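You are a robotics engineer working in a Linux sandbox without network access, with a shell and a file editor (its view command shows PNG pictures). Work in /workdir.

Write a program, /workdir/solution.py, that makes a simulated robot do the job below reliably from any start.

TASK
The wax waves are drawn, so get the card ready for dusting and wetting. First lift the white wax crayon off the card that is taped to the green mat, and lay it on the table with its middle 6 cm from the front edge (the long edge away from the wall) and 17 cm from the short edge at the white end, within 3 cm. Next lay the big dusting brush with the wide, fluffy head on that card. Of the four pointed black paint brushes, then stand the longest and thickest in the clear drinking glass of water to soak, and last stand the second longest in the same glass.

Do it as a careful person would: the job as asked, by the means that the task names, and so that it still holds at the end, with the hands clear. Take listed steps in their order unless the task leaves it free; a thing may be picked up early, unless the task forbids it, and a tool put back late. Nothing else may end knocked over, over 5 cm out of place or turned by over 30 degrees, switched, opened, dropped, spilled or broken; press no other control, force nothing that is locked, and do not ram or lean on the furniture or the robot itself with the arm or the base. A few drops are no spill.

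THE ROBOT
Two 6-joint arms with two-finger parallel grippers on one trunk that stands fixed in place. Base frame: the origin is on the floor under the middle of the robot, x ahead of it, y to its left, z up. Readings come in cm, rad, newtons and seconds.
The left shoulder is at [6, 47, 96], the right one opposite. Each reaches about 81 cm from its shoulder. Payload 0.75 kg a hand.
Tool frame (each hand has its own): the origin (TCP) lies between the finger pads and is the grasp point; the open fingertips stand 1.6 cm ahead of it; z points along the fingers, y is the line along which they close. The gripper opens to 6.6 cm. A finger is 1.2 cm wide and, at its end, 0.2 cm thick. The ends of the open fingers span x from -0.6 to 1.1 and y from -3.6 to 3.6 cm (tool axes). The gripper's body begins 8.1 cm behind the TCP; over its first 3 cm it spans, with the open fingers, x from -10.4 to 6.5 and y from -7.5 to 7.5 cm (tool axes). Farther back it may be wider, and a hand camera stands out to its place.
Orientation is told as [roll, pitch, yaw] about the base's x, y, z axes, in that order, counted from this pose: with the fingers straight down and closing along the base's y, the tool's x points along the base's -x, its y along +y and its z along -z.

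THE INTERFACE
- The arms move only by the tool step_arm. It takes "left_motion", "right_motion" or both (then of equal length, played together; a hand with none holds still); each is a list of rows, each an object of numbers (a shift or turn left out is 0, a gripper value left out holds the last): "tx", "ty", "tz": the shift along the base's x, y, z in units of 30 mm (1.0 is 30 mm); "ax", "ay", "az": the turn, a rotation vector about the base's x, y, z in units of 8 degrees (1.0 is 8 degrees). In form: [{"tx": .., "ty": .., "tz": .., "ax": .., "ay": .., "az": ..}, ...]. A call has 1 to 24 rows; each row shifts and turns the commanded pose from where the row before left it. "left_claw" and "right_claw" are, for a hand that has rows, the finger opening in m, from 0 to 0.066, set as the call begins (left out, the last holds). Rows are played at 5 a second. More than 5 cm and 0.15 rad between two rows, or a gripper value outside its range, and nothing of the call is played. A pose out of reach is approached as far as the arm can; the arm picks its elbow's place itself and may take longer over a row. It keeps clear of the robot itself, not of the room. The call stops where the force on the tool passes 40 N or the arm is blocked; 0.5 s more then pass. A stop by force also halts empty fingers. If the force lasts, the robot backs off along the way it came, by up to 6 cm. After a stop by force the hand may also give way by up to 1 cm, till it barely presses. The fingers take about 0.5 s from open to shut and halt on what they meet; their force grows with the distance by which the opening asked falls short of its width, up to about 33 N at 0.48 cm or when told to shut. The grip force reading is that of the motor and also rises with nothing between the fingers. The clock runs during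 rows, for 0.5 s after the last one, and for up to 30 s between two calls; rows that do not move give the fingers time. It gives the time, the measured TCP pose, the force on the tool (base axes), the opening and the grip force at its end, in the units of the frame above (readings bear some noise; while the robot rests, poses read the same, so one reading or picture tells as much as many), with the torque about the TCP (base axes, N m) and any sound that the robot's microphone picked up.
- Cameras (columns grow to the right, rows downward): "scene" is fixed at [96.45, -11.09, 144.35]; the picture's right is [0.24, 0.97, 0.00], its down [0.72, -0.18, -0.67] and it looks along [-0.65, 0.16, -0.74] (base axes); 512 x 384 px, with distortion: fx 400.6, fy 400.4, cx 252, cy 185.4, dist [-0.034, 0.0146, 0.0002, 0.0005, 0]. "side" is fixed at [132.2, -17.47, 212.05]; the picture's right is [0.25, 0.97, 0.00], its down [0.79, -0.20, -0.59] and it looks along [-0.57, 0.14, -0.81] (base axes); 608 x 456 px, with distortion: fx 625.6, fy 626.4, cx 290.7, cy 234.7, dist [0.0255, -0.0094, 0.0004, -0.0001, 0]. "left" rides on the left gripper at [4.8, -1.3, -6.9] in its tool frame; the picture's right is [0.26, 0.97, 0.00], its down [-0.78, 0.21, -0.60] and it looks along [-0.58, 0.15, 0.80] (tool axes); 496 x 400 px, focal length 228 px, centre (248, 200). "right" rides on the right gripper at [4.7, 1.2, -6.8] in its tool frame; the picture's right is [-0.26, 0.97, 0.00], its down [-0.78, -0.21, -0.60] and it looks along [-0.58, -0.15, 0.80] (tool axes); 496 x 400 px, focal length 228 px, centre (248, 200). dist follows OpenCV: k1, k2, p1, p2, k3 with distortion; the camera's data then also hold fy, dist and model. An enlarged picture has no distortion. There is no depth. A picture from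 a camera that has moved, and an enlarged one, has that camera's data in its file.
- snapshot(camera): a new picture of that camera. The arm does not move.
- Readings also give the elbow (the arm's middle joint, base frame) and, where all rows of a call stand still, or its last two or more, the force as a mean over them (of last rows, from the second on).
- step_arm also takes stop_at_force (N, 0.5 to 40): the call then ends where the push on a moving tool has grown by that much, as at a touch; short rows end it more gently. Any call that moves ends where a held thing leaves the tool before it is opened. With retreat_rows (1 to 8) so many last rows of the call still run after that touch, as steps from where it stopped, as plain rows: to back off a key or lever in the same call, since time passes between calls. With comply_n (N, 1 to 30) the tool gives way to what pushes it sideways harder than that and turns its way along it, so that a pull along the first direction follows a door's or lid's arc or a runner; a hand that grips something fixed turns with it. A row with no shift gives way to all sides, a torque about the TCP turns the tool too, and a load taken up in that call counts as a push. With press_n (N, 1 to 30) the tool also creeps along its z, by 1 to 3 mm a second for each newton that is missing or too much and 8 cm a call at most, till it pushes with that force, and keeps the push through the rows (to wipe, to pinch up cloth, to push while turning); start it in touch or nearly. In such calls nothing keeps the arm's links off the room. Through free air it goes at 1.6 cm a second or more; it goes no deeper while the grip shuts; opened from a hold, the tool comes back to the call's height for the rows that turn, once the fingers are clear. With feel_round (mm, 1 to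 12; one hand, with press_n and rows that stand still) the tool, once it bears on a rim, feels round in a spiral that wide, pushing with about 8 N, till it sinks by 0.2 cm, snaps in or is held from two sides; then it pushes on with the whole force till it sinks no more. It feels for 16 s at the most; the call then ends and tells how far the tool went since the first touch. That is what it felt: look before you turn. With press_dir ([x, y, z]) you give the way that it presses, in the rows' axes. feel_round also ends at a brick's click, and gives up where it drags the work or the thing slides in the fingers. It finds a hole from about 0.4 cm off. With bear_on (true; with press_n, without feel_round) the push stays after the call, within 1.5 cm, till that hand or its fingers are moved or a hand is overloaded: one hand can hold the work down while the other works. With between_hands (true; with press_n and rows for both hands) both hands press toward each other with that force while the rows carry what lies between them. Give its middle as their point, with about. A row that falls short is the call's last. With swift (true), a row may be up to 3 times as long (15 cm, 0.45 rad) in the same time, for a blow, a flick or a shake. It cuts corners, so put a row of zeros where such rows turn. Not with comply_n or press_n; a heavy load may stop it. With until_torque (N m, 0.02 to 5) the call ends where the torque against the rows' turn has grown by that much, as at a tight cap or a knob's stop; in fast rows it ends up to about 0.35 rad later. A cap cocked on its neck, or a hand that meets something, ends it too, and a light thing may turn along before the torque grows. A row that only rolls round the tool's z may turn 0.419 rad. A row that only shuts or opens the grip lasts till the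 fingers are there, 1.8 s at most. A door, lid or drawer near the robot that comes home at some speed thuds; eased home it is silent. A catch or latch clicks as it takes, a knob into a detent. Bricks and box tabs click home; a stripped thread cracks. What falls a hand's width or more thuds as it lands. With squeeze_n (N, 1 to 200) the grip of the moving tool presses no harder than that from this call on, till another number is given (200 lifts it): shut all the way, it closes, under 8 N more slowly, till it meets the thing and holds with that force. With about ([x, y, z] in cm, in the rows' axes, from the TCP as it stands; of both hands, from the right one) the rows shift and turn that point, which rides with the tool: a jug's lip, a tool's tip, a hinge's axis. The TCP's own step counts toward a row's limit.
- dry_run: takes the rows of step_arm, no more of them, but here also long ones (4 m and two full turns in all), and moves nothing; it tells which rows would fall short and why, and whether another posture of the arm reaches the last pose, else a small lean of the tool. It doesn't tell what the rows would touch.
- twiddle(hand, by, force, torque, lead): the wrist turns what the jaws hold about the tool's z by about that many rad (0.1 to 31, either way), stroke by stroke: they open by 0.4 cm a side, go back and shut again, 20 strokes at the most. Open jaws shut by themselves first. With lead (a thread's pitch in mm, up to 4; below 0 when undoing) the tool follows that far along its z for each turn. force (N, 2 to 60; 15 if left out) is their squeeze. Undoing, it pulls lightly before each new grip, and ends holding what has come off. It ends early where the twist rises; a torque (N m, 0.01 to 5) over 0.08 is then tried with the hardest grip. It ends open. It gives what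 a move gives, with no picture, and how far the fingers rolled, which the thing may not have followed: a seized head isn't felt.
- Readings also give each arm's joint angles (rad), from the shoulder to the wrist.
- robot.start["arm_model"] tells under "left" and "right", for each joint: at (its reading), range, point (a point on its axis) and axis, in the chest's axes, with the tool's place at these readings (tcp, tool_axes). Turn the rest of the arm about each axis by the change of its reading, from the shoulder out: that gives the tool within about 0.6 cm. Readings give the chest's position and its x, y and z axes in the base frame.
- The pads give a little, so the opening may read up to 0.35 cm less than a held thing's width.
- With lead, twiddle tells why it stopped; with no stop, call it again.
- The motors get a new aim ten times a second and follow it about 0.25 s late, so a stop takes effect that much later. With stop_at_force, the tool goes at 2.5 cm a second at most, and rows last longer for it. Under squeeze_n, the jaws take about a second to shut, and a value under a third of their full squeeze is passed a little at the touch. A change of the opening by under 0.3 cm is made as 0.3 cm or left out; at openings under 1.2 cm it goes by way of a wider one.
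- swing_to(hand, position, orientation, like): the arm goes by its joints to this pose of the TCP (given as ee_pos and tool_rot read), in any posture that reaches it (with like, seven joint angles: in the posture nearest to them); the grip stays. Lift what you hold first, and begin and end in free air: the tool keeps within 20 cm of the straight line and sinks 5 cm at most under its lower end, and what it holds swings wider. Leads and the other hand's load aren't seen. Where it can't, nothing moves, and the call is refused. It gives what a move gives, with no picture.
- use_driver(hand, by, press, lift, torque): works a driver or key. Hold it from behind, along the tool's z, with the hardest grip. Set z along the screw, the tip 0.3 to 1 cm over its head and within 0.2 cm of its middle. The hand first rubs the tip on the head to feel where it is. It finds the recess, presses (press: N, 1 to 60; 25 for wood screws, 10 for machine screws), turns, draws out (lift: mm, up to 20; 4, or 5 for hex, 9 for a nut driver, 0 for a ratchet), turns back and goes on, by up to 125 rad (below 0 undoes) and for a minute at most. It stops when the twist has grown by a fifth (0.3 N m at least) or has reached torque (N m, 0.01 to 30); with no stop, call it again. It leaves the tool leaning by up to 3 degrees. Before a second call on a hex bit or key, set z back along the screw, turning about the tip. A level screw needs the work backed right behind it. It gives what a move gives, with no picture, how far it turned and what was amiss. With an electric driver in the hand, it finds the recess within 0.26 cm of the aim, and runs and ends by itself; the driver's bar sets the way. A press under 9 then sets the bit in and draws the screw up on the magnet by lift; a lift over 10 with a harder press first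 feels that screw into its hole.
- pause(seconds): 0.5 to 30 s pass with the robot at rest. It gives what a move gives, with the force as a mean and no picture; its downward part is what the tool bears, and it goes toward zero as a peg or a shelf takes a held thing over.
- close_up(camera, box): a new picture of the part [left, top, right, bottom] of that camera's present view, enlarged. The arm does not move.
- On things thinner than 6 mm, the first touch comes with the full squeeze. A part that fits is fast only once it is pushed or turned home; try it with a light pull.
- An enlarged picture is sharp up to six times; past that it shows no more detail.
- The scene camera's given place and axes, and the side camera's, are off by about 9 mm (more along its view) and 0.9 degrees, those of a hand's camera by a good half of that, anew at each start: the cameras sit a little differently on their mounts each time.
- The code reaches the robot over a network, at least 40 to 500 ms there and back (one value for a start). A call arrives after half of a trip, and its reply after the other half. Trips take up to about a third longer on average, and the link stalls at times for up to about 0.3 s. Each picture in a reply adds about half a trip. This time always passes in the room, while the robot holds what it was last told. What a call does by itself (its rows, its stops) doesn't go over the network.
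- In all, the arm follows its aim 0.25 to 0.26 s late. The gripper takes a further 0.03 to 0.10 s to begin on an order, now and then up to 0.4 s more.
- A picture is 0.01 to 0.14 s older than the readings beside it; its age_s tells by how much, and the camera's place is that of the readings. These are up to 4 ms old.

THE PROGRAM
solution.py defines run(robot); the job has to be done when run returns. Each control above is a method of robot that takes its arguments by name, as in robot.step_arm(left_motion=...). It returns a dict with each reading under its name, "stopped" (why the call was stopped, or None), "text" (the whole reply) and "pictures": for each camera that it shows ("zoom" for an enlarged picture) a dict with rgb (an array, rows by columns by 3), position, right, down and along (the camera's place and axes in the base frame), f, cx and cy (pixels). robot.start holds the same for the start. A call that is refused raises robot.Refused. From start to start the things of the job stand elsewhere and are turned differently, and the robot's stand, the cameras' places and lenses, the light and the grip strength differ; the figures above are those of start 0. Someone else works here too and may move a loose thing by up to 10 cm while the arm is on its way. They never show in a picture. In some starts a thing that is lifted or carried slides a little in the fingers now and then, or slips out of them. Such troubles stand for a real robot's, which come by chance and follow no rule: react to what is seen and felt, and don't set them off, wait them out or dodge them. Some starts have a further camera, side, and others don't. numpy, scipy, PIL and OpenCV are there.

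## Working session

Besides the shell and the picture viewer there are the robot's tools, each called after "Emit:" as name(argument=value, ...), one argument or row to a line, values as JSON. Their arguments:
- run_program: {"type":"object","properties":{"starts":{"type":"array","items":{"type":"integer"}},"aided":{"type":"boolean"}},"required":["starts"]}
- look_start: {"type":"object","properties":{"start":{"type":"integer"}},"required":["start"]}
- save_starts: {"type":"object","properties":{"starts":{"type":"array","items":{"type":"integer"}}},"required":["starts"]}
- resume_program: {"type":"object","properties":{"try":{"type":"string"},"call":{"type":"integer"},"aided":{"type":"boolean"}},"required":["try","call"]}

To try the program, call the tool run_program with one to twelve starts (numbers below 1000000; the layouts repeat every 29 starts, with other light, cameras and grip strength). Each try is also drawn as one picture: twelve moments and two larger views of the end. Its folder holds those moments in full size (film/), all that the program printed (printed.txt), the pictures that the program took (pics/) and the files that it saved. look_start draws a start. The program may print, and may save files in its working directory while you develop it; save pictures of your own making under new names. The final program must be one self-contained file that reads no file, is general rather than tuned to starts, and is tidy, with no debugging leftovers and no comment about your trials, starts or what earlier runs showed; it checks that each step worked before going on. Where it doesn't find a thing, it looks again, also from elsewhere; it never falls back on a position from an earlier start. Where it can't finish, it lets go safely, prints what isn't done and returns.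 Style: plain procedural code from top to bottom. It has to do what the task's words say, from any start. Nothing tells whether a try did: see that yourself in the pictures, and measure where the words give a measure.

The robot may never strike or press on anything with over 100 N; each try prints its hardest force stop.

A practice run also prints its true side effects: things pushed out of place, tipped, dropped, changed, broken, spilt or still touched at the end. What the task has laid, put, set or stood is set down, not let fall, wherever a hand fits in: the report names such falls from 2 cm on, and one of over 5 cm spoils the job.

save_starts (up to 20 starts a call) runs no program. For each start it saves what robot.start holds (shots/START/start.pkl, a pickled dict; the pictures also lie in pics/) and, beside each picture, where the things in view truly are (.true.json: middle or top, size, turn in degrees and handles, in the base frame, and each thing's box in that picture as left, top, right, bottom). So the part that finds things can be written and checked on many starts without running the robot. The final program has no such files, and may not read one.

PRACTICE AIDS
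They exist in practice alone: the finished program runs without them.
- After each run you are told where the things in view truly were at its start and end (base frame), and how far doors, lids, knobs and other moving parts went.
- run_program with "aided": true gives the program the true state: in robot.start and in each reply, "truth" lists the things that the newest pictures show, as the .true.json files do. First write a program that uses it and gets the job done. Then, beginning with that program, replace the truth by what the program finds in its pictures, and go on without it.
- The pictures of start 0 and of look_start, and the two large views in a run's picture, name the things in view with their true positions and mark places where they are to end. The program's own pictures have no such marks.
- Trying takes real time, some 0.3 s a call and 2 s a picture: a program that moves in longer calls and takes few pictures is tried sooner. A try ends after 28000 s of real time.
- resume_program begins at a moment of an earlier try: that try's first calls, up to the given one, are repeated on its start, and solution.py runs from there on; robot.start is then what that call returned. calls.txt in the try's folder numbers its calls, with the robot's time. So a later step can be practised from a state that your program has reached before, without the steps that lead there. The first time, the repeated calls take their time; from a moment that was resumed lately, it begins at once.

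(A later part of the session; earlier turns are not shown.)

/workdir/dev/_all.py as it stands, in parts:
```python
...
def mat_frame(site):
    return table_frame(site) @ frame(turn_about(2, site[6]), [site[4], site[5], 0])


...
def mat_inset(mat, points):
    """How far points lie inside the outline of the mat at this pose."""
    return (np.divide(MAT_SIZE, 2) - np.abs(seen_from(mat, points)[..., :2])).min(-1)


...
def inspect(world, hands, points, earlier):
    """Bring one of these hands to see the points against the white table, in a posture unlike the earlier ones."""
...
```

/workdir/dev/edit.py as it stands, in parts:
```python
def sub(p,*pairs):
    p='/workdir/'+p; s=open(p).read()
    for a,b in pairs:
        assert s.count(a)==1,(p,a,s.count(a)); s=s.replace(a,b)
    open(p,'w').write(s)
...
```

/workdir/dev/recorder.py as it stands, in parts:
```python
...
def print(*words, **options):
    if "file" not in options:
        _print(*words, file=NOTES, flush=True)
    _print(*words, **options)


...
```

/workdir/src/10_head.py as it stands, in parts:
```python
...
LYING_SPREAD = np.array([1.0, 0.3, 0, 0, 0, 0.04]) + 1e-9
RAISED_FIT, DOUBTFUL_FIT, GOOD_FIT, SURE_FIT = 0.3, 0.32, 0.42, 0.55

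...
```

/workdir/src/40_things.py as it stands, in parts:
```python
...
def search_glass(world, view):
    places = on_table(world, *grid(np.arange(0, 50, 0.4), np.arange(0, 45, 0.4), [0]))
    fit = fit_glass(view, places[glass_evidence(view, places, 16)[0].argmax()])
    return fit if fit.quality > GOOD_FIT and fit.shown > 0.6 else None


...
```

```bash
cd /workdir && cat src/60_look.py src/70_job.py; cat dev/recorder.py
```

```text
# ---------------------------------------------------------------- looking

def work_area(world):
    """Points over the table's white end, some of them as high as the glass, and the mat's corners."""
    low, high = grid(np.linspace(-2, 48, 6), np.linspace(-2, 44, 6), [0]), grid([0, 12], [0, 20, 40], [10])
    return np.r_[on_table(world, *low, *high), carry(mat_frame(world.calibration), 1.2 * MAT_CORNERS)]


def park(world, points):
    for hand in sorted(HANDS, key=lambda hand: tool_pose(world, hand)[2, 3]):
        watch(world, hand, points)


def survey(world):
    """Find the table and calibrate all three cameras on it."""
    park(world, grid(np.linspace(22, 70, 6), np.linspace(-28, 28, 6), [USUAL_TABLE_HEIGHT]))
    for camera in CAMERAS:
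        view = take_view(world, camera)
        site = find_site(view)
        if site is not None:
            world.calibration[SITE] = site
            if calibrate_on_site(world, view):
                break
    else:
        raise Trouble("the table with the green mat was not found")
    earlier = {hand: [] for hand in HANDS}
    for hand in HANDS:
        on_fingers, on_site = False, 0
        for place in [(24, 10, 0), (34, 14, 0), (20, 8, 0), (34, 14, 0), (24, 22, 0), (30, 16, 0)]:
            inspect(world, [hand], on_table(world, place), earlier)
            view = take_view(world, hand)
            on_fingers = on_fingers or calibrate_on_fingers(world, view)
            on_site += calibrate_on_site(world, view)
            if on_fingers and on_site >= 4:
                break
        watch(world, hand, work_area(world))


def mat_evidence(world, view, numbers):
    """For places and turns of the mat: the shares of its outline that show green just inside, and that show at all."""
    sides = zip(MAT_CORNERS, np.roll(MAT_CORNERS, -1, 0))
    outline = np.concatenate([edge_marks(start, end, 9)[:, 0] for start, end in sides])
    rings = outline * (1 + np.outer([-2.0, -0.8, 1.2], 1 / np.r_[MAT_SIZE, 1]))[:, None]
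    mats = table_frame(world.calibration) @ frame(turn_about(2, numbers[:, 2]), numbers * [1, 1, 0])
    index = pixel_index(view, project(view, carry(mats[:, None], rings)))
    green, shown = is_green(cv2.blur(view.rgb, (2, 2)))[index], ~view.hidden[index].any(1)
    return (green[:, :2].any(1) & ~green[:, 2] & shown).mean(-1), shown.mean(-1)


def follow_mat(world, view):
    """The mat lies loose. If its border doesn't show where it was, search for it in a wider view."""
    world.covariance[MAT, MAT] += np.array([0.6, 0.6, 0.03]) ** 2
    score, shown = np.ravel(mat_evidence(world, view, world.calibration[None, MAT]))
    NOTE(world, "mat", score, shown, quiet=score > 0.85 * shown)
    if score >= 0.7 * shown:
        return
    wide = take_view(world, view.camera, carry(mat_frame(world.calibration), 2.5 * MAT_CORNERS))
    shifts = np.arange(-12, 12.1, 0.6)
    trials = world.calibration[MAT] + grid(shifts, shifts, np.arange(-0.84, 0.85, 0.06))
    scores, shown = np.concatenate([mat_evidence(world, wide, part) for part in np.array_split(trials, 10)], -1)
    best = np.argmax(scores + 0.3 * (1 - shown))
    NOTE(world, "mat search", trials[best] - world.calibration[MAT], scores[best], shown[best])
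    if scores[best] > max(0.7 * shown[best], 0.3):
        world.calibration[MAT] = trials[best]
        calibrate_on_site(world, wide)


def look(world, cameras, points):
    """New views of these points, each set right by the table's edges where they show."""
    views = [take_view(world, camera, points) for camera in cameras]
    for view in views:
        if view.camera == "scene":
            follow_mat(world, view)
        calibrate_on_site(world, view)
        add_channels(world, view)
    return views


def look_in_glass(world, brushes, earlier):
    """Which of these paint brushes a look from over the glass shows standing in it."""
    points = world.things[GLASS][:3, 3] + grid([0], [0], [1, 5, 9, 13, 17])
    if soaking(world):
        points = np.concatenate([rod_points(world.things[name], np.arange(-10, 11, 4)) for name in soaking(world)])
    hand, found = inspect(world, HANDS, points, earlier), set()
    view = look(world, [hand], None)[0]
    for name in (THICK, MEDIUM):
        pose = search_standing(world, view, name) if name in brushes | soaking(world) else None
        if pose is not None:
            world.things[name] = pose
            found.add(name)
    watch(world, hand, work_area(world))
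    return found


def look_round(world):
    """Find all things with the hands parked, look from elsewhere for any that don't show, and tell what is missing."""
    area, earlier, in_glass = work_area(world), {hand: [] for hand in HANDS}, soaking(world)
    park(world, area)
    missing = update_things(world, look(world, CAMERAS, area), set(THINGS) - in_glass) | in_glass
    for place in [(12, 12, 0), (36, 16, 0), (16, 36, 0), (24, 8, 0), (40, 34, 0)]:
        if missing & world.handled & {THICK, MEDIUM}:
            missing -= look_in_glass(world, missing & world.handled, earlier)
        if not missing:
            break
        hand = inspect(world, HANDS, on_table(world, place), earlier)
        missing = update_things(world, look(world, ["scene", hand], None), missing)
        watch(world, hand, area)
    return missing


def look_again(world, hands, wanted):
    """Look while a hand is at work. Returns whether nothing has moved and the wanted things show, and the last view."""
    before, mat = dict(world.things), mat_frame(world.calibration)
    views = look(world, ["scene"], work_area(world)) + look(world, hands, None)
    for view in views if world.load else ():
        strike_out(view, world.load.name, held_pose(world))
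    missing = update_things(world, views, wanted)
    shifts = [pose_change(before.get(name, pose), pose) for name, pose in world.things.items()]
    shifts.append(pose_change(mat, mat_frame(world.calibration)))
    NOTE(world, "changed", missing, list(world.things), np.array(shifts), quiet=not missing and max(shifts) < 1.2)
    return not missing and set(before) == set(world.things) and max(shifts) < 1.8, views[-1]


def measure_hold(world, views):
    """Find how far the held brush has slid and swung in the fingers from all views together."""
    load = world.load
    tool = tool_pose(world, load.hand)
    hinge = frame(np.eye(3), rod_points(load.hold, [np.linalg.inv(load.hold)[0, 3]])[0])
    slides, swings = grid(np.arange(-6, 6.1, 0.75), np.arange(-0.7, 0.71, 0.05)).T
    for count in (30, 60):
        slid = shifted(load.hold, np.outer(slides, load.hold[:3, 0]))
        holds = turned(hinge, 1, swings) @ np.linalg.inv(hinge) @ slid
        scores = sum(raised_evidence(view, load.name, tool @ holds, count)[0] for view in views)
        best = np.argmax(scores - 0.03 * np.abs(slides) - 0.3 * np.abs(swings))
        NOTE(world, "hold", slides[best], swings[best], scores[best], fit=SimpleNamespace(pose=tool @ holds[best], quality=0, shown=0), name=load.name, quiet=count == 30, rods=tool @ holds, scores=scores, best=best)
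        slides, swings = grid(slides[best] + 0.25 * np.arange(-3, 4), swings[best] + 0.015 * np.arange(-4, 5)).T
    NOTE(world, "assumed", fit=SimpleNamespace(pose=tool @ load.hold, quality=0, shown=0), name=load.name)
    if scores[best] > RAISED_FIT:
        load.hold = holds[best]


# ---------------------------------------------------------------- the steps

def is_holding(world):
    load = world.load
    return load is not None and opening(world, load.hand) > 0.15 and world.reading[load.hand + "_grip_force"] > 5


def held_pose(world):
    return tool_pose(world, world.load.hand) @ world.load.hold


def check_load(world):
    if not is_holding(world):
        raise Trouble("the %s has left the fingers" % world.load.name)


def approach(world, name):
    """Bring an open hand over the rod and see from there exactly on which line it lies."""
    plan = plan_grip(world, name)
    NOTE(world, "plan", name, plan.hand, plan.grip[0], np.degrees(plan.grip[1:]), plan.cost)
    travel(world, plan.hand, backed_off(grip_poses(world, name, plan.grip[None])[0][0], HOVER))
    unchanged, view = look_again(world, [plan.hand], {name})
    if not unchanged:
        raise Trouble("something has moved while the hand was on its way")
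    place_view(world, view)
    fit = fit_rod(view, name, world.things[name])
    NOTE(world, "own", fit=fit, name=name)
    if fit.quality > GOOD_FIT / 2:
        way = fit.pose[:3, 0]
        world.things[name] = shifted(fit.pose, dot((world.things[name] - fit.pose)[:3, 3], way) * way)
    return plan


def pick_up(world, name):
    """Take the rod with the finger tips lightly on the table, and lift it."""
    plan = approach(world, name)
    hand, width = plan.hand, grip_width(name, plan.grip[0])
    pose, hold = np.concatenate(grip_poses(world, name, plan.grip[None]))
    set_opening(world, hand, width + GRIP_PLAY, 1)
    slide(world, hand, backed_off(pose, [4, 1.8]))
    if not look_again(world, [hand], set())[0]:
        raise Trouble("something has moved while the hand was coming down")
    slide(world, hand, shifted(pose, np.outer([0.7, -PRESS], UP)))
    if abs(plan.grip[2]) < 0.2:  # a hand that leans sideways has to sink on while its lower finger draws in
        ease(world, hand)
    set_opening(world, hand, width + 0.55, squeeze_n=SQUEEZE)
    set_opening(world, hand, 0)
    NOTE(world, "shut", hand, "off", (tool_pose(world, hand) - pose)[:3, 3], opening(world, hand), width, world.reading[hand + "_grip_force"])
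    too_high = dot((pose - tool_pose(world, hand))[:3, 3], pose[:3, 2]) > 0.7
    if too_high or not 0.62 * width < opening(world, hand) < width + 0.25:
        set_opening(world, hand, width + GRIP_PLAY)
        del world.things[name]
        raise Trouble("the fingers did not close on the %s" % name)
    world.load = SimpleNamespace(hand=hand, name=name, hold=hold, origin=world.things.pop(name))
    world.handled.add(name)
    world.set_down.discard(name)
    slide(world, hand, [backed_off(pose, HOVER)], pressing=True)
    check_load(world)


def release(world):
    """Open the fingers a little, let the rod come to rest between them and draw the hand back."""
    hand, name = world.load.hand, world.load.name
    pose = tool_pose(world, hand)
    world.things[name], world.load = held_pose(world), None
    NOTE(world, "release", name=name, fit=SimpleNamespace(pose=world.things[name], quality=0, shown=0))
    ease(world, hand)
    set_opening(world, hand, opening(world, hand) + RELEASE_PLAY, 5)
    slide(world, hand, [backed_off(pose, HOVER)], pressing=True)


def plan_way_down(world, near=None):
    """The tool's pose with the held rod at its goal, and the shift to where the way down to it begins."""
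    load = world.load
    rod, _ = plan_delivery(world, load.hand, load.name, load.hold, near)
    if rod is None:
        raise Trouble("the %s can't be brought to its place" % load.name)
    return rod @ np.linalg.inv(load.hold), entry_shifts(load.name, rod)


def lower(world, pose, shift):
    """Bring the held rod down to its place. If things move meanwhile, go back up and return False."""
    hand, in_glass = world.load.hand, world.load.name in (THICK, MEDIUM)
    watchers, wanted = (HANDS, {GLASS}) if in_glass else ([hand], set())
    for shares in ([1, 0.7], [0.3]) if in_glass else ([1, 0.4],):
        slide(world, hand, [shifted(pose, share * shift) for share in shares])
        if not look_again(world, watchers, wanted)[0]:
            slide(world, hand, [shifted(pose, shift)])
            return False
    slide(world, hand, [shifted(pose, 0 if in_glass else -PRESS * UP)])
    check_load(world)
    return True


def deliver(world):
    """Carry the held rod to over its place, look again from there, set it down and let go."""
    load = world.load
    pose, shift = plan_way_down(world)
    for _ in range(6):
        travel(world, load.hand, shifted(pose, shift))
        check_load(world)
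        points = rod_points(shifted(pose, shift) @ load.hold, np.linspace(-12, 12, 7))
        if load.name in (THICK, MEDIUM):
            watch(world, other_hand(load.hand), np.r_[points, carry(world.things[GLASS], [2 * UP, 6 * UP, 9 * UP])])
            look_again(world, HANDS, {GLASS})
            measure_hold(world, look(world, ["scene", other_hand(load.hand)], points))
        else:
            look_again(world, [other_hand(load.hand)], set())
        pose, shift = plan_way_down(world, read_angles(world, load.hand))
        ends = rod_points(np.array([shifted(pose, shift) @ load.hold, held_pose(world)]), [-10, 10])
        if np.abs(ends[0] - ends[1]).max() < 3 and lower(world, pose, shift):
            world.set_down.add(load.name)
            return release(world)
    raise Trouble("the place for the %s keeps changing" % load.name)


def lay_back(world):
    """Lift the held rod clear and bring it back to where it lay, or, failing that, down where it is."""
    load = world.load
    pose = load.origin @ np.linalg.inv(load.hold)
    try:
        if is_upright(held_pose(world)):
            depth = table_height(world) + GLASS_HEIGHT + 3 - rod_balls(load.name, held_pose(world))[:, 2].min()
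            slide(world, load.hand, [shifted(tool_pose(world, load.hand), max(depth, 0) * UP)])
        travel(world, load.hand, backed_off(pose, HOVER))
        slide(world, load.hand, backed_off(pose, [2, -PRESS]))
    except Trouble:
        poses = shifted(tool_pose(world, load.hand), -np.arange(0, 60, 0.2)[:, None] * UP)
        balls = np.concatenate([arm_balls(world.arms[load.hand], poses, opening(world, load.hand)),
                                rod_balls(load.name, poses @ load.hold)], 1)
        if is_holding(world):
            slide(world, load.hand, [poses[np.argmax(gaps(world, load.hand, balls) < 0)]])


def recover(world):
    """Lay down what is still held after a trouble, and lift the hands clear."""
    if is_holding(world):
        lay_back(world)
    if is_holding(world):
        release(world)
    world.load = None
    for hand in HANDS:
        if gaps(world, hand, present_balls(world, hand)[:2 * len(FINGER_BALLS)]) < 2.5:
            slide(world, hand, [backed_off(tool_pose(world, hand), HOVER)])


def is_done(world, name):
    """Whether the thing is at its place. What has merely fallen there is to be taken up and laid down properly."""
    pose = world.things[name]
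    if name in (THICK, MEDIUM):
        return is_upright(pose)
    if name not in world.set_down:
        return False
    if name == CRAYON:
        return crayon_miss(world, pose) < CRAYON_TOLERANCE + (0.4 if DUSTER in world.handled else -0.15)
    places = seen_from(mat_frame(world.calibration), rod_points(pose, [-1, 4]))
    return np.all(np.abs(places[:, :2]) < np.divide(CARD_SIZE, 2) - 1)


def run(robot):
    world = SimpleNamespace(
        robot=robot, reading=robot.start, arms={hand: describe_arm(robot.start, hand) for hand in HANDS},
        calibration=np.zeros(len(CALIBRATION_SPREAD)), covariance=np.diag(CALIBRATION_SPREAD ** 2), whites={},
        leads={hand: np.zeros(6) for hand in HANDS}, aims={}, things={}, handled=set(), set_down=set(), load=None)
    world.calibration[2] = USUAL_TABLE_HEIGHT
    open_steps, missing, surveyed = list(STEPS), set(), False
    for attempt in range(ATTEMPTS + 2):
        try:
            recover(world)
            if not surveyed:
                survey(world)
                surveyed = True
            missing = look_round(world)
            NOTE(world, "round", missing, all=True)
            open_steps = [name for name in STEPS if name not in world.things or not is_done(world, name)]
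            if not open_steps or attempt >= ATTEMPTS:
                break
            lost = missing & {open_steps[0]} or {GLASS} - set(world.things)
            if lost:
                print("The %s was not found." % lost.pop())
                break
            pick_up(world, open_steps[0])
            deliver(world)
        except (Trouble, robot.Refused) as trouble:
            print("Trying again, as %s." % trouble)
    for name, step in STEPS.items():
        print("%s: %s." % ("Not done" if name in open_steps else "Not confirmed" if name in missing else "Done", step))


# ================================================================ development recorder
import pickle, time, traceback
LOG = dict(views=[], moves=[], notes=[], truth={})
np.set_printoptions(suppress=True, linewidth=200, precision=2)
_run, _make_view, _print = run, make_view, print
NOTES = open("notes.txt", "w")


def print(*words, **options):
    if "file" not in options:
        _print(*words, file=NOTES, flush=True)
    _print(*words, **options)


class Spy:
    def __init__(self, robot):
        self._robot, self.start, self.count, self.Refused = robot, robot.start, 0, robot.Refused
        self.note(robot.start)

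    def note(self, reply):
        if reply.get("truth"):
            LOG["truth"] = {t["name"]: t for t in reply["truth"] if "centre" in t}

    def __getattr__(self, name):
        def call(**arguments):
            reply = getattr(self._robot, name)(**arguments)
            self.count += 1
            self.note(reply)
            if name not in ("close_up", "snapshot"):
                LOG["moves"].append(dict(call=self.count, name=name, arguments=arguments, reply={k: v for k, v in reply.items() if k != "pictures"}))
                if reply.get("stopped"):
                    print("   call", self.count, "STOPPED", reply["stopped"])
            return reply
        return call


def flush(keep):
    for entry in LOG["views"][:len(LOG["views"]) - keep]:
        view = entry["view"]
        if not isinstance(view, dict):
            entry["view"] = {k: v for k, v in vars(view).items() if k in ("camera", "given", "focal", "centre", "angles", "pose")}
            entry["view"]["png"] = cv2.imencode(".png", view.rgb.astype(np.uint8))[1]


def make_view(world, camera, picture):
    view = _make_view(world, camera, picture)
    LOG["world"] = world
    LOG["views"].append(dict(call=world.robot.count, view=view, truth=LOG["truth"], reading={k: v for k, v in world.reading.items() if k != "pictures"},
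                             calibration=world.calibration.copy(), covariance=world.covariance.copy(), things=dict(world.things),
                             load=world.load and SimpleNamespace(**vars(world.load))))
    flush(3)
    return view


TRUE_NAMES = {CRAYON: 'white wax crayon', DUSTER: 'soft dusting brush', THICK: 'thick paint brush', MEDIUM: 'medium paint brush', GLASS: 'brush glass'}


def against_truth(world, name, pose):
    t = LOG["truth"].get(TRUE_NAMES[name])
    if t is None:
        return "at %s way %s" % (pose[:3, 3], pose[:3, 0])
    ref = [t for t in world.robot.start["truth"] if t["name"] in ('small craft mat', 'watercolour card')][0]
    A = abs(ref["yaw"] + 90) < 5
    true_table = frame(turn_about(2, np.radians(-90 if A else -45)), (22, 20, 76) if A else (22.63, 8.485, 76))
    mine = true_table @ np.linalg.inv(table_frame(world.calibration)) @ pose
    error = mine[:3, 3] - t["centre"] + (4.6 * UP if name == GLASS else 0)
    if name == GLASS:
        return "err %s" % error
    return "err(rod axes) %s yaw %.1f/%s pitch %.1f/%s" % (error @ mine[:3, :3], np.degrees(np.arctan2(mine[1, 0], mine[0, 0])), t.get("yaw"), np.degrees(np.arcsin(mine[2, 0])), t.get("tilt"))


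def NOTE(world, *words, fit=None, name=None, all=False, quiet=False, **more):
    if quiet:
        return
    words = [round(float(w), 2) if isinstance(w, float) else w for w in words]
    if name:
        words += [name[:14], "none" if fit is None else "q %.2f shown %.2f %s" % (fit.quality, fit.shown, against_truth(world, name, fit.pose))]
    print("[%d v%d %.0fs]" % (world.robot.count, len(LOG["views"]), world.reading["clock"]), *words, file=NOTES, flush=True)
    if all:
        for name, pose in world.things.items():
            print("      ", name[:14], against_truth(world, name, pose), file=NOTES, flush=True)


def run(robot):
    began = time.process_time()
    try:
        _run(Spy(robot))
    except Exception:
        print(traceback.format_exc())
    import resource
    print("cpu", round(time.process_time() - began, 1), "pictures", len(LOG["views"]), "MB", resource.getrusage(resource.RUSAGE_SELF).ru_maxrss // 1024)
    world = LOG.pop("world", None)
    flush(0)
    LOG["start"] = robot.start
    LOG["calibration"] = None if world is None else world.calibration
    pickle.dump(LOG, open("log.pkl", "wb"))
```

```bash
cd /workdir && cat dev/edit.py && python - <<'E'
import sys; sys.path.insert(0,'dev')
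from edit import *
import inspect
print(inspect.signature(sub))
E
```

```text
def sub(p,*pairs):
    p='/workdir/'+p; s=open(p).read()
    for a,b in pairs:
        assert s.count(a)==1,(p,a,s.count(a)); s=s.replace(a,b)
    open(p,'w').write(s)
def between(p,a,b,new):
    p='/workdir/'+p; s=open(p).read(); i=s.index(a); j=s.index(b,i+1) if b else len(s)
    open(p,'w').write(s[:i]+new+s[j:])
(p, *pairs)
```

```bash
cd /workdir && python - <<'E'
import sys; sys.path.insert(0,'dev')
from edit import *
sub('src/10_head.py',("RAISED_FIT, DOUBTFUL_FIT, GOOD_FIT, SURE_FIT = 0.3, 0.32, 0.42, 0.55","WEAK_FIT, RAISED_FIT, DOUBTFUL_FIT, GOOD_FIT, SURE_FIT = 0.21, 0.3, 0.32, 0.47, 0.55"))
sub('src/40_things.py',("""np.arange(0, 45, 0.4), [0]))
    fit = fit_glass""","""np.arange(0, 45, 0.4), [0]))
    places = places[mat_inset(mat_frame(world.calibration), places) < -2.5]
    fit = fit_glass"""))
sub('src/70_job.py',("GOOD_FIT / 2","WEAK_FIT"))
E
grep -n GOOD_FIT src/*.py; dev/build.sh
```

```text
src/10_head.py:92:WEAK_FIT, RAISED_FIT, DOUBTFUL_FIT, GOOD_FIT, SURE_FIT = 0.21, 0.3, 0.32, 0.47, 0.55
src/40_things.py:334:    return fit if fit.quality > GOOD_FIT and fit.shown > 0.6 else None
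1806 solution.py
```

Emit:
run_program(
  starts=[100,101,102,103],
)

```text
start 100: the program ran to its end; ended at 376 s after 235 calls; force stops 0; side effects: none; picture: runs/027_start100/film.png
truly, at the start (base frame, cm): white wax crayon middle [37.9, -17.8, 76.7], turned 79.0 degrees; front of the craft table top [35.5, -55.0, 76.0], turned -90.0 degrees; soft dusting brush middle [36.1, -6.6, 77.0], turned 13.0 degrees; watercolour card middle [38.8, -18.9, 76.2], turned -90.0 degrees; thick paint brush middle [52.0, 5.3, 76.6], turned 178.0 degrees; brush glass top [37.8, 14.8, 77.2], turned -105.0 degrees; medium paint brush middle [36.1, 1.0, 76.4], turned 0.0 degrees; brush glass middle [37.8, 14.8, 80.6], turned -105.0 degrees; bottom-edge tape strip middle [31.8, -18.9, 76.2], turned -90.0 degrees; left-edge tape strip middle [39.0, -13.5, 76.3], turned 180.0 degrees; small craft mat middle [39.0, -19.0, 76.1], turned -90.0 degrees; right-edge tape strip middle [38.9, -24.4, 76.3], turned -180.0 degrees; top-edge tape strip middle [45.7, -18.9, 76.2], turned -90.0 degrees; practice card middle [61.0, -16.0, 76.0], turned -86.0 degrees; flat greeting card middle [59.0, -2.0, 76.0], turned -93.0 degrees; fine paint brush middle [62.2, -32.7, 76.3], turned 4.0 degrees
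truly, at the end (base frame, cm): white wax crayon middle [28.2, 3.5, 76.4], turned 10.0 degrees; front of the craft table top [35.5, -55.0, 76.0], turned -90.0 degrees; soft dusting brush middle [41.4, -19.0, 77.2], turned 179.0 degrees; watercolour card middle [39.5, -19.0, 76.2], turned -90.0 degrees; thick paint brush middle [41.0, 16.5, 86.2], turned -154.0 degrees; brush glass top [37.8, 14.8, 77.2], turned -105.0 degrees; medium paint brush middle [35.1, 13.2, 85.2], turned 47.0 degrees; brush glass middle [37.8, 14.8, 80.6], turned -105.0 degrees; bottom-edge tape strip middle [32.6, -19.0, 76.2], turned -90.0 degrees; right-edge tape strip middle [39.6, -24.5, 76.3], turned -180.0 degrees; small craft mat middle [39.7, -19.1, 76.1], turned -90.0 degrees
Done: lay the white crayon near the table's front edge.
Done: lay the dusting brush on the card.
Done: stand the longest paint brush in the glass.
Done: stand the second longest paint brush in the glass.
cpu 38.8 pictures 100 MB 504

start 101: the program ran to its end; ended at 333 s after 194 calls; force stops 0; side effects: none; picture: runs/027_start101/film.png
truly, at the start (base frame, cm): white wax crayon middle [37.9, -17.8, 76.7], turned 79.0 degrees; front of the craft table top [35.5, -55.0, 76.0], turned -90.0 degrees; soft dusting brush middle [34.9, -7.9, 77.0], turned -178.0 degrees; watercolour card middle [38.8, -18.9, 76.2], turned -90.0 degrees; thick paint brush middle [56.7, 9.6, 76.6], turned 152.0 degrees; brush glass top [37.4, 10.1, 77.2], turned 40.0 degrees; medium paint brush middle [35.7, -0.3, 76.4], turned -9.0 degrees; brush glass middle [37.4, 10.1, 80.6], turned 40.0 degrees; right-edge tape strip middle [38.9, -24.4, 76.3], turned -180.0 degrees; bottom-edge tape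 strip middle [31.8, -18.9, 76.2], turned -90.0 degrees; small craft mat middle [39.0, -19.0, 76.1], turned -90.0 degrees; left-edge tape strip middle [39.0, -13.5, 76.3], turned 180.0 degrees; top-edge tape strip middle [45.7, -18.9, 76.2], turned -90.0 degrees; practice card middle [61.0, -16.0, 76.0], turned -86.0 degrees; flat greeting card middle [59.0, -2.0, 76.0], turned -93.0 degrees; fine paint brush middle [62.2, -32.7, 76.3], turned 4.0 degrees
truly, at the end (base frame, cm): white wax crayon middle [28.5, 3.7, 76.4], turned -10.0 degrees; front of the craft table top [35.5, -55.0, 76.0], turned -90.0 degrees; soft dusting brush middle [40.9, -19.0, 77.2], turned -180.0 degrees; watercolour card middle [39.2, -18.9, 76.2], turned -90.0 degrees; thick paint brush middle [39.1, 13.4, 86.2], turned -124.0 degrees; brush glass top [37.4, 10.1, 77.2], turned 40.0 degrees; medium paint brush middle [34.4, 10.6, 85.1], turned -23.0 degrees; brush glass middle [37.4, 10.1, 80.6], turned 40.0 degrees; bottom-edge tape strip middle [32.2, -18.9, 76.2], turned -90.0 degrees; right-edge tape strip middle [39.3, -24.4, 76.3], turned -179.0 degrees; small craft mat middle [39.4, -19.0, 76.1], turned -90.0 degrees
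Done: lay the white crayon near the table's front edge.
Done: lay the dusting brush on the card.
Done: stand the longest paint brush in the glass.
Done: stand the second longest paint brush in the glass.
cpu 29.8 pictures 82 MB 502

start 102: the program ran to its end; ended at 290 s after 190 calls; force stops 0; side effects: none; picture: runs/027_start102/film.png
truly, at the start (base frame, cm): white wax crayon middle [60.6, -7.0, 76.7], turned 124.0 degrees; front of the craft table top [85.2, -35.0, 76.0], turned -45.0 degrees; soft dusting brush middle [49.5, -1.4, 77.0], turned 45.0 degrees; watercolour card middle [62.0, -7.1, 76.2], turned -45.0 degrees; thick paint brush middle [53.1, 14.8, 76.6], turned -45.0 degrees; brush glass top [36.6, 15.4, 77.2], turned -107.0 degrees; medium paint brush middle [45.9, 4.1, 76.4], turned -135.0 degrees; brush glass middle [36.6, 15.4, 80.6], turned -107.0 degrees; bottom-edge tape strip middle [57.1, -12.0, 76.2], turned -45.0 degrees; left-edge tape strip middle [58.3, -3.2, 76.3], turned -135.0 degrees; small craft mat middle [62.2, -7.0, 76.1], turned -45.0 degrees; flat greeting card middle [64.3, 19.1, 76.0], turned -48.0 degrees; right-edge tape strip middle [66.0, -10.9, 76.3], turned -134.0 degrees; top-edge tape strip middle [66.9, -2.2, 76.2], turned -45.0 degrees
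truly, at the end (base frame, cm): white wax crayon middle [39.1, 2.3, 76.4], turned 39.0 degrees; front of the craft table top [85.2, -35.0, 76.0], turned -45.0 degrees; soft dusting brush middle [60.2, -8.7, 77.2], turned 45.0 degrees; watercolour card middle [61.4, -7.0, 76.2], turned -46.0 degrees; thick paint brush middle [33.1, 14.3, 86.2], turned 16.0 degrees; brush glass top [36.6, 15.4, 77.2], turned -107.0 degrees; medium paint brush middle [33.5, 15.5, 85.2], turned 13.0 degrees; brush glass middle [36.6, 15.4, 80.6], turned -107.0 degrees; wiping cloth middle [41.8, 67.0, 88.3], its own corners [[27.4, 67.3, 88.3], [41.0, 53.0, 88.3], [55.5, 66.5, 88.4], [41.9, 80.9, 88.3]], 100% lying open
Done: lay the white crayon near the table's front edge.
Done: lay the dusting brush on the card.
Done: stand the longest paint brush in the glass.
Done: stand the second longest paint brush in the glass.
cpu 27.2 pictures 79 MB 404

start 103: the program ran to its end; ended at 362 s after 185 calls; force stops 0; side effects: none; picture: runs/027_start103/film.png
truly, at the start (base frame, cm): white wax crayon middle [60.6, -7.0, 76.7], turned 124.0 degrees; front of the craft table top [85.2, -35.0, 76.0], turned -45.0 degrees; soft dusting brush middle [50.5, 0.4, 77.0], turned 52.0 degrees; watercolour card middle [62.0, -7.2, 76.2], turned -45.0 degrees; thick paint brush middle [53.1, 14.8, 76.6], turned -45.0 degrees; brush glass top [33.9, 10.9, 77.2], turned -128.0 degrees; medium paint brush middle [41.1, 3.5, 76.4], turned 66.0 degrees; brush glass middle [33.9, 10.9, 80.6], turned -128.0 degrees
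truly, at the end (base frame, cm): white wax crayon middle [37.4, 2.0, 76.4], turned 70.0 degrees; front of the craft table top [85.2, -35.0, 76.0], turned -45.0 degrees; soft dusting brush middle [60.2, -8.9, 77.2], turned 45.0 degrees; watercolour card middle [61.7, -7.4, 76.2], turned -45.0 degrees; thick paint brush middle [34.2, 14.5, 86.2], turned -94.0 degrees; brush glass top [33.9, 10.9, 77.2], turned -128.0 degrees; medium paint brush middle [35.5, 8.2, 85.2], turned 139.0 degrees; brush glass middle [33.9, 10.9, 80.6], turned -128.0 degrees
Done: lay the white crayon near the table's front edge.
Done: lay the dusting brush on the card.
Done: stand the longest paint brush in the glass.
Done: stand the second longest paint brush in the glass.
cpu 33.2 pictures 79 MB 477
```

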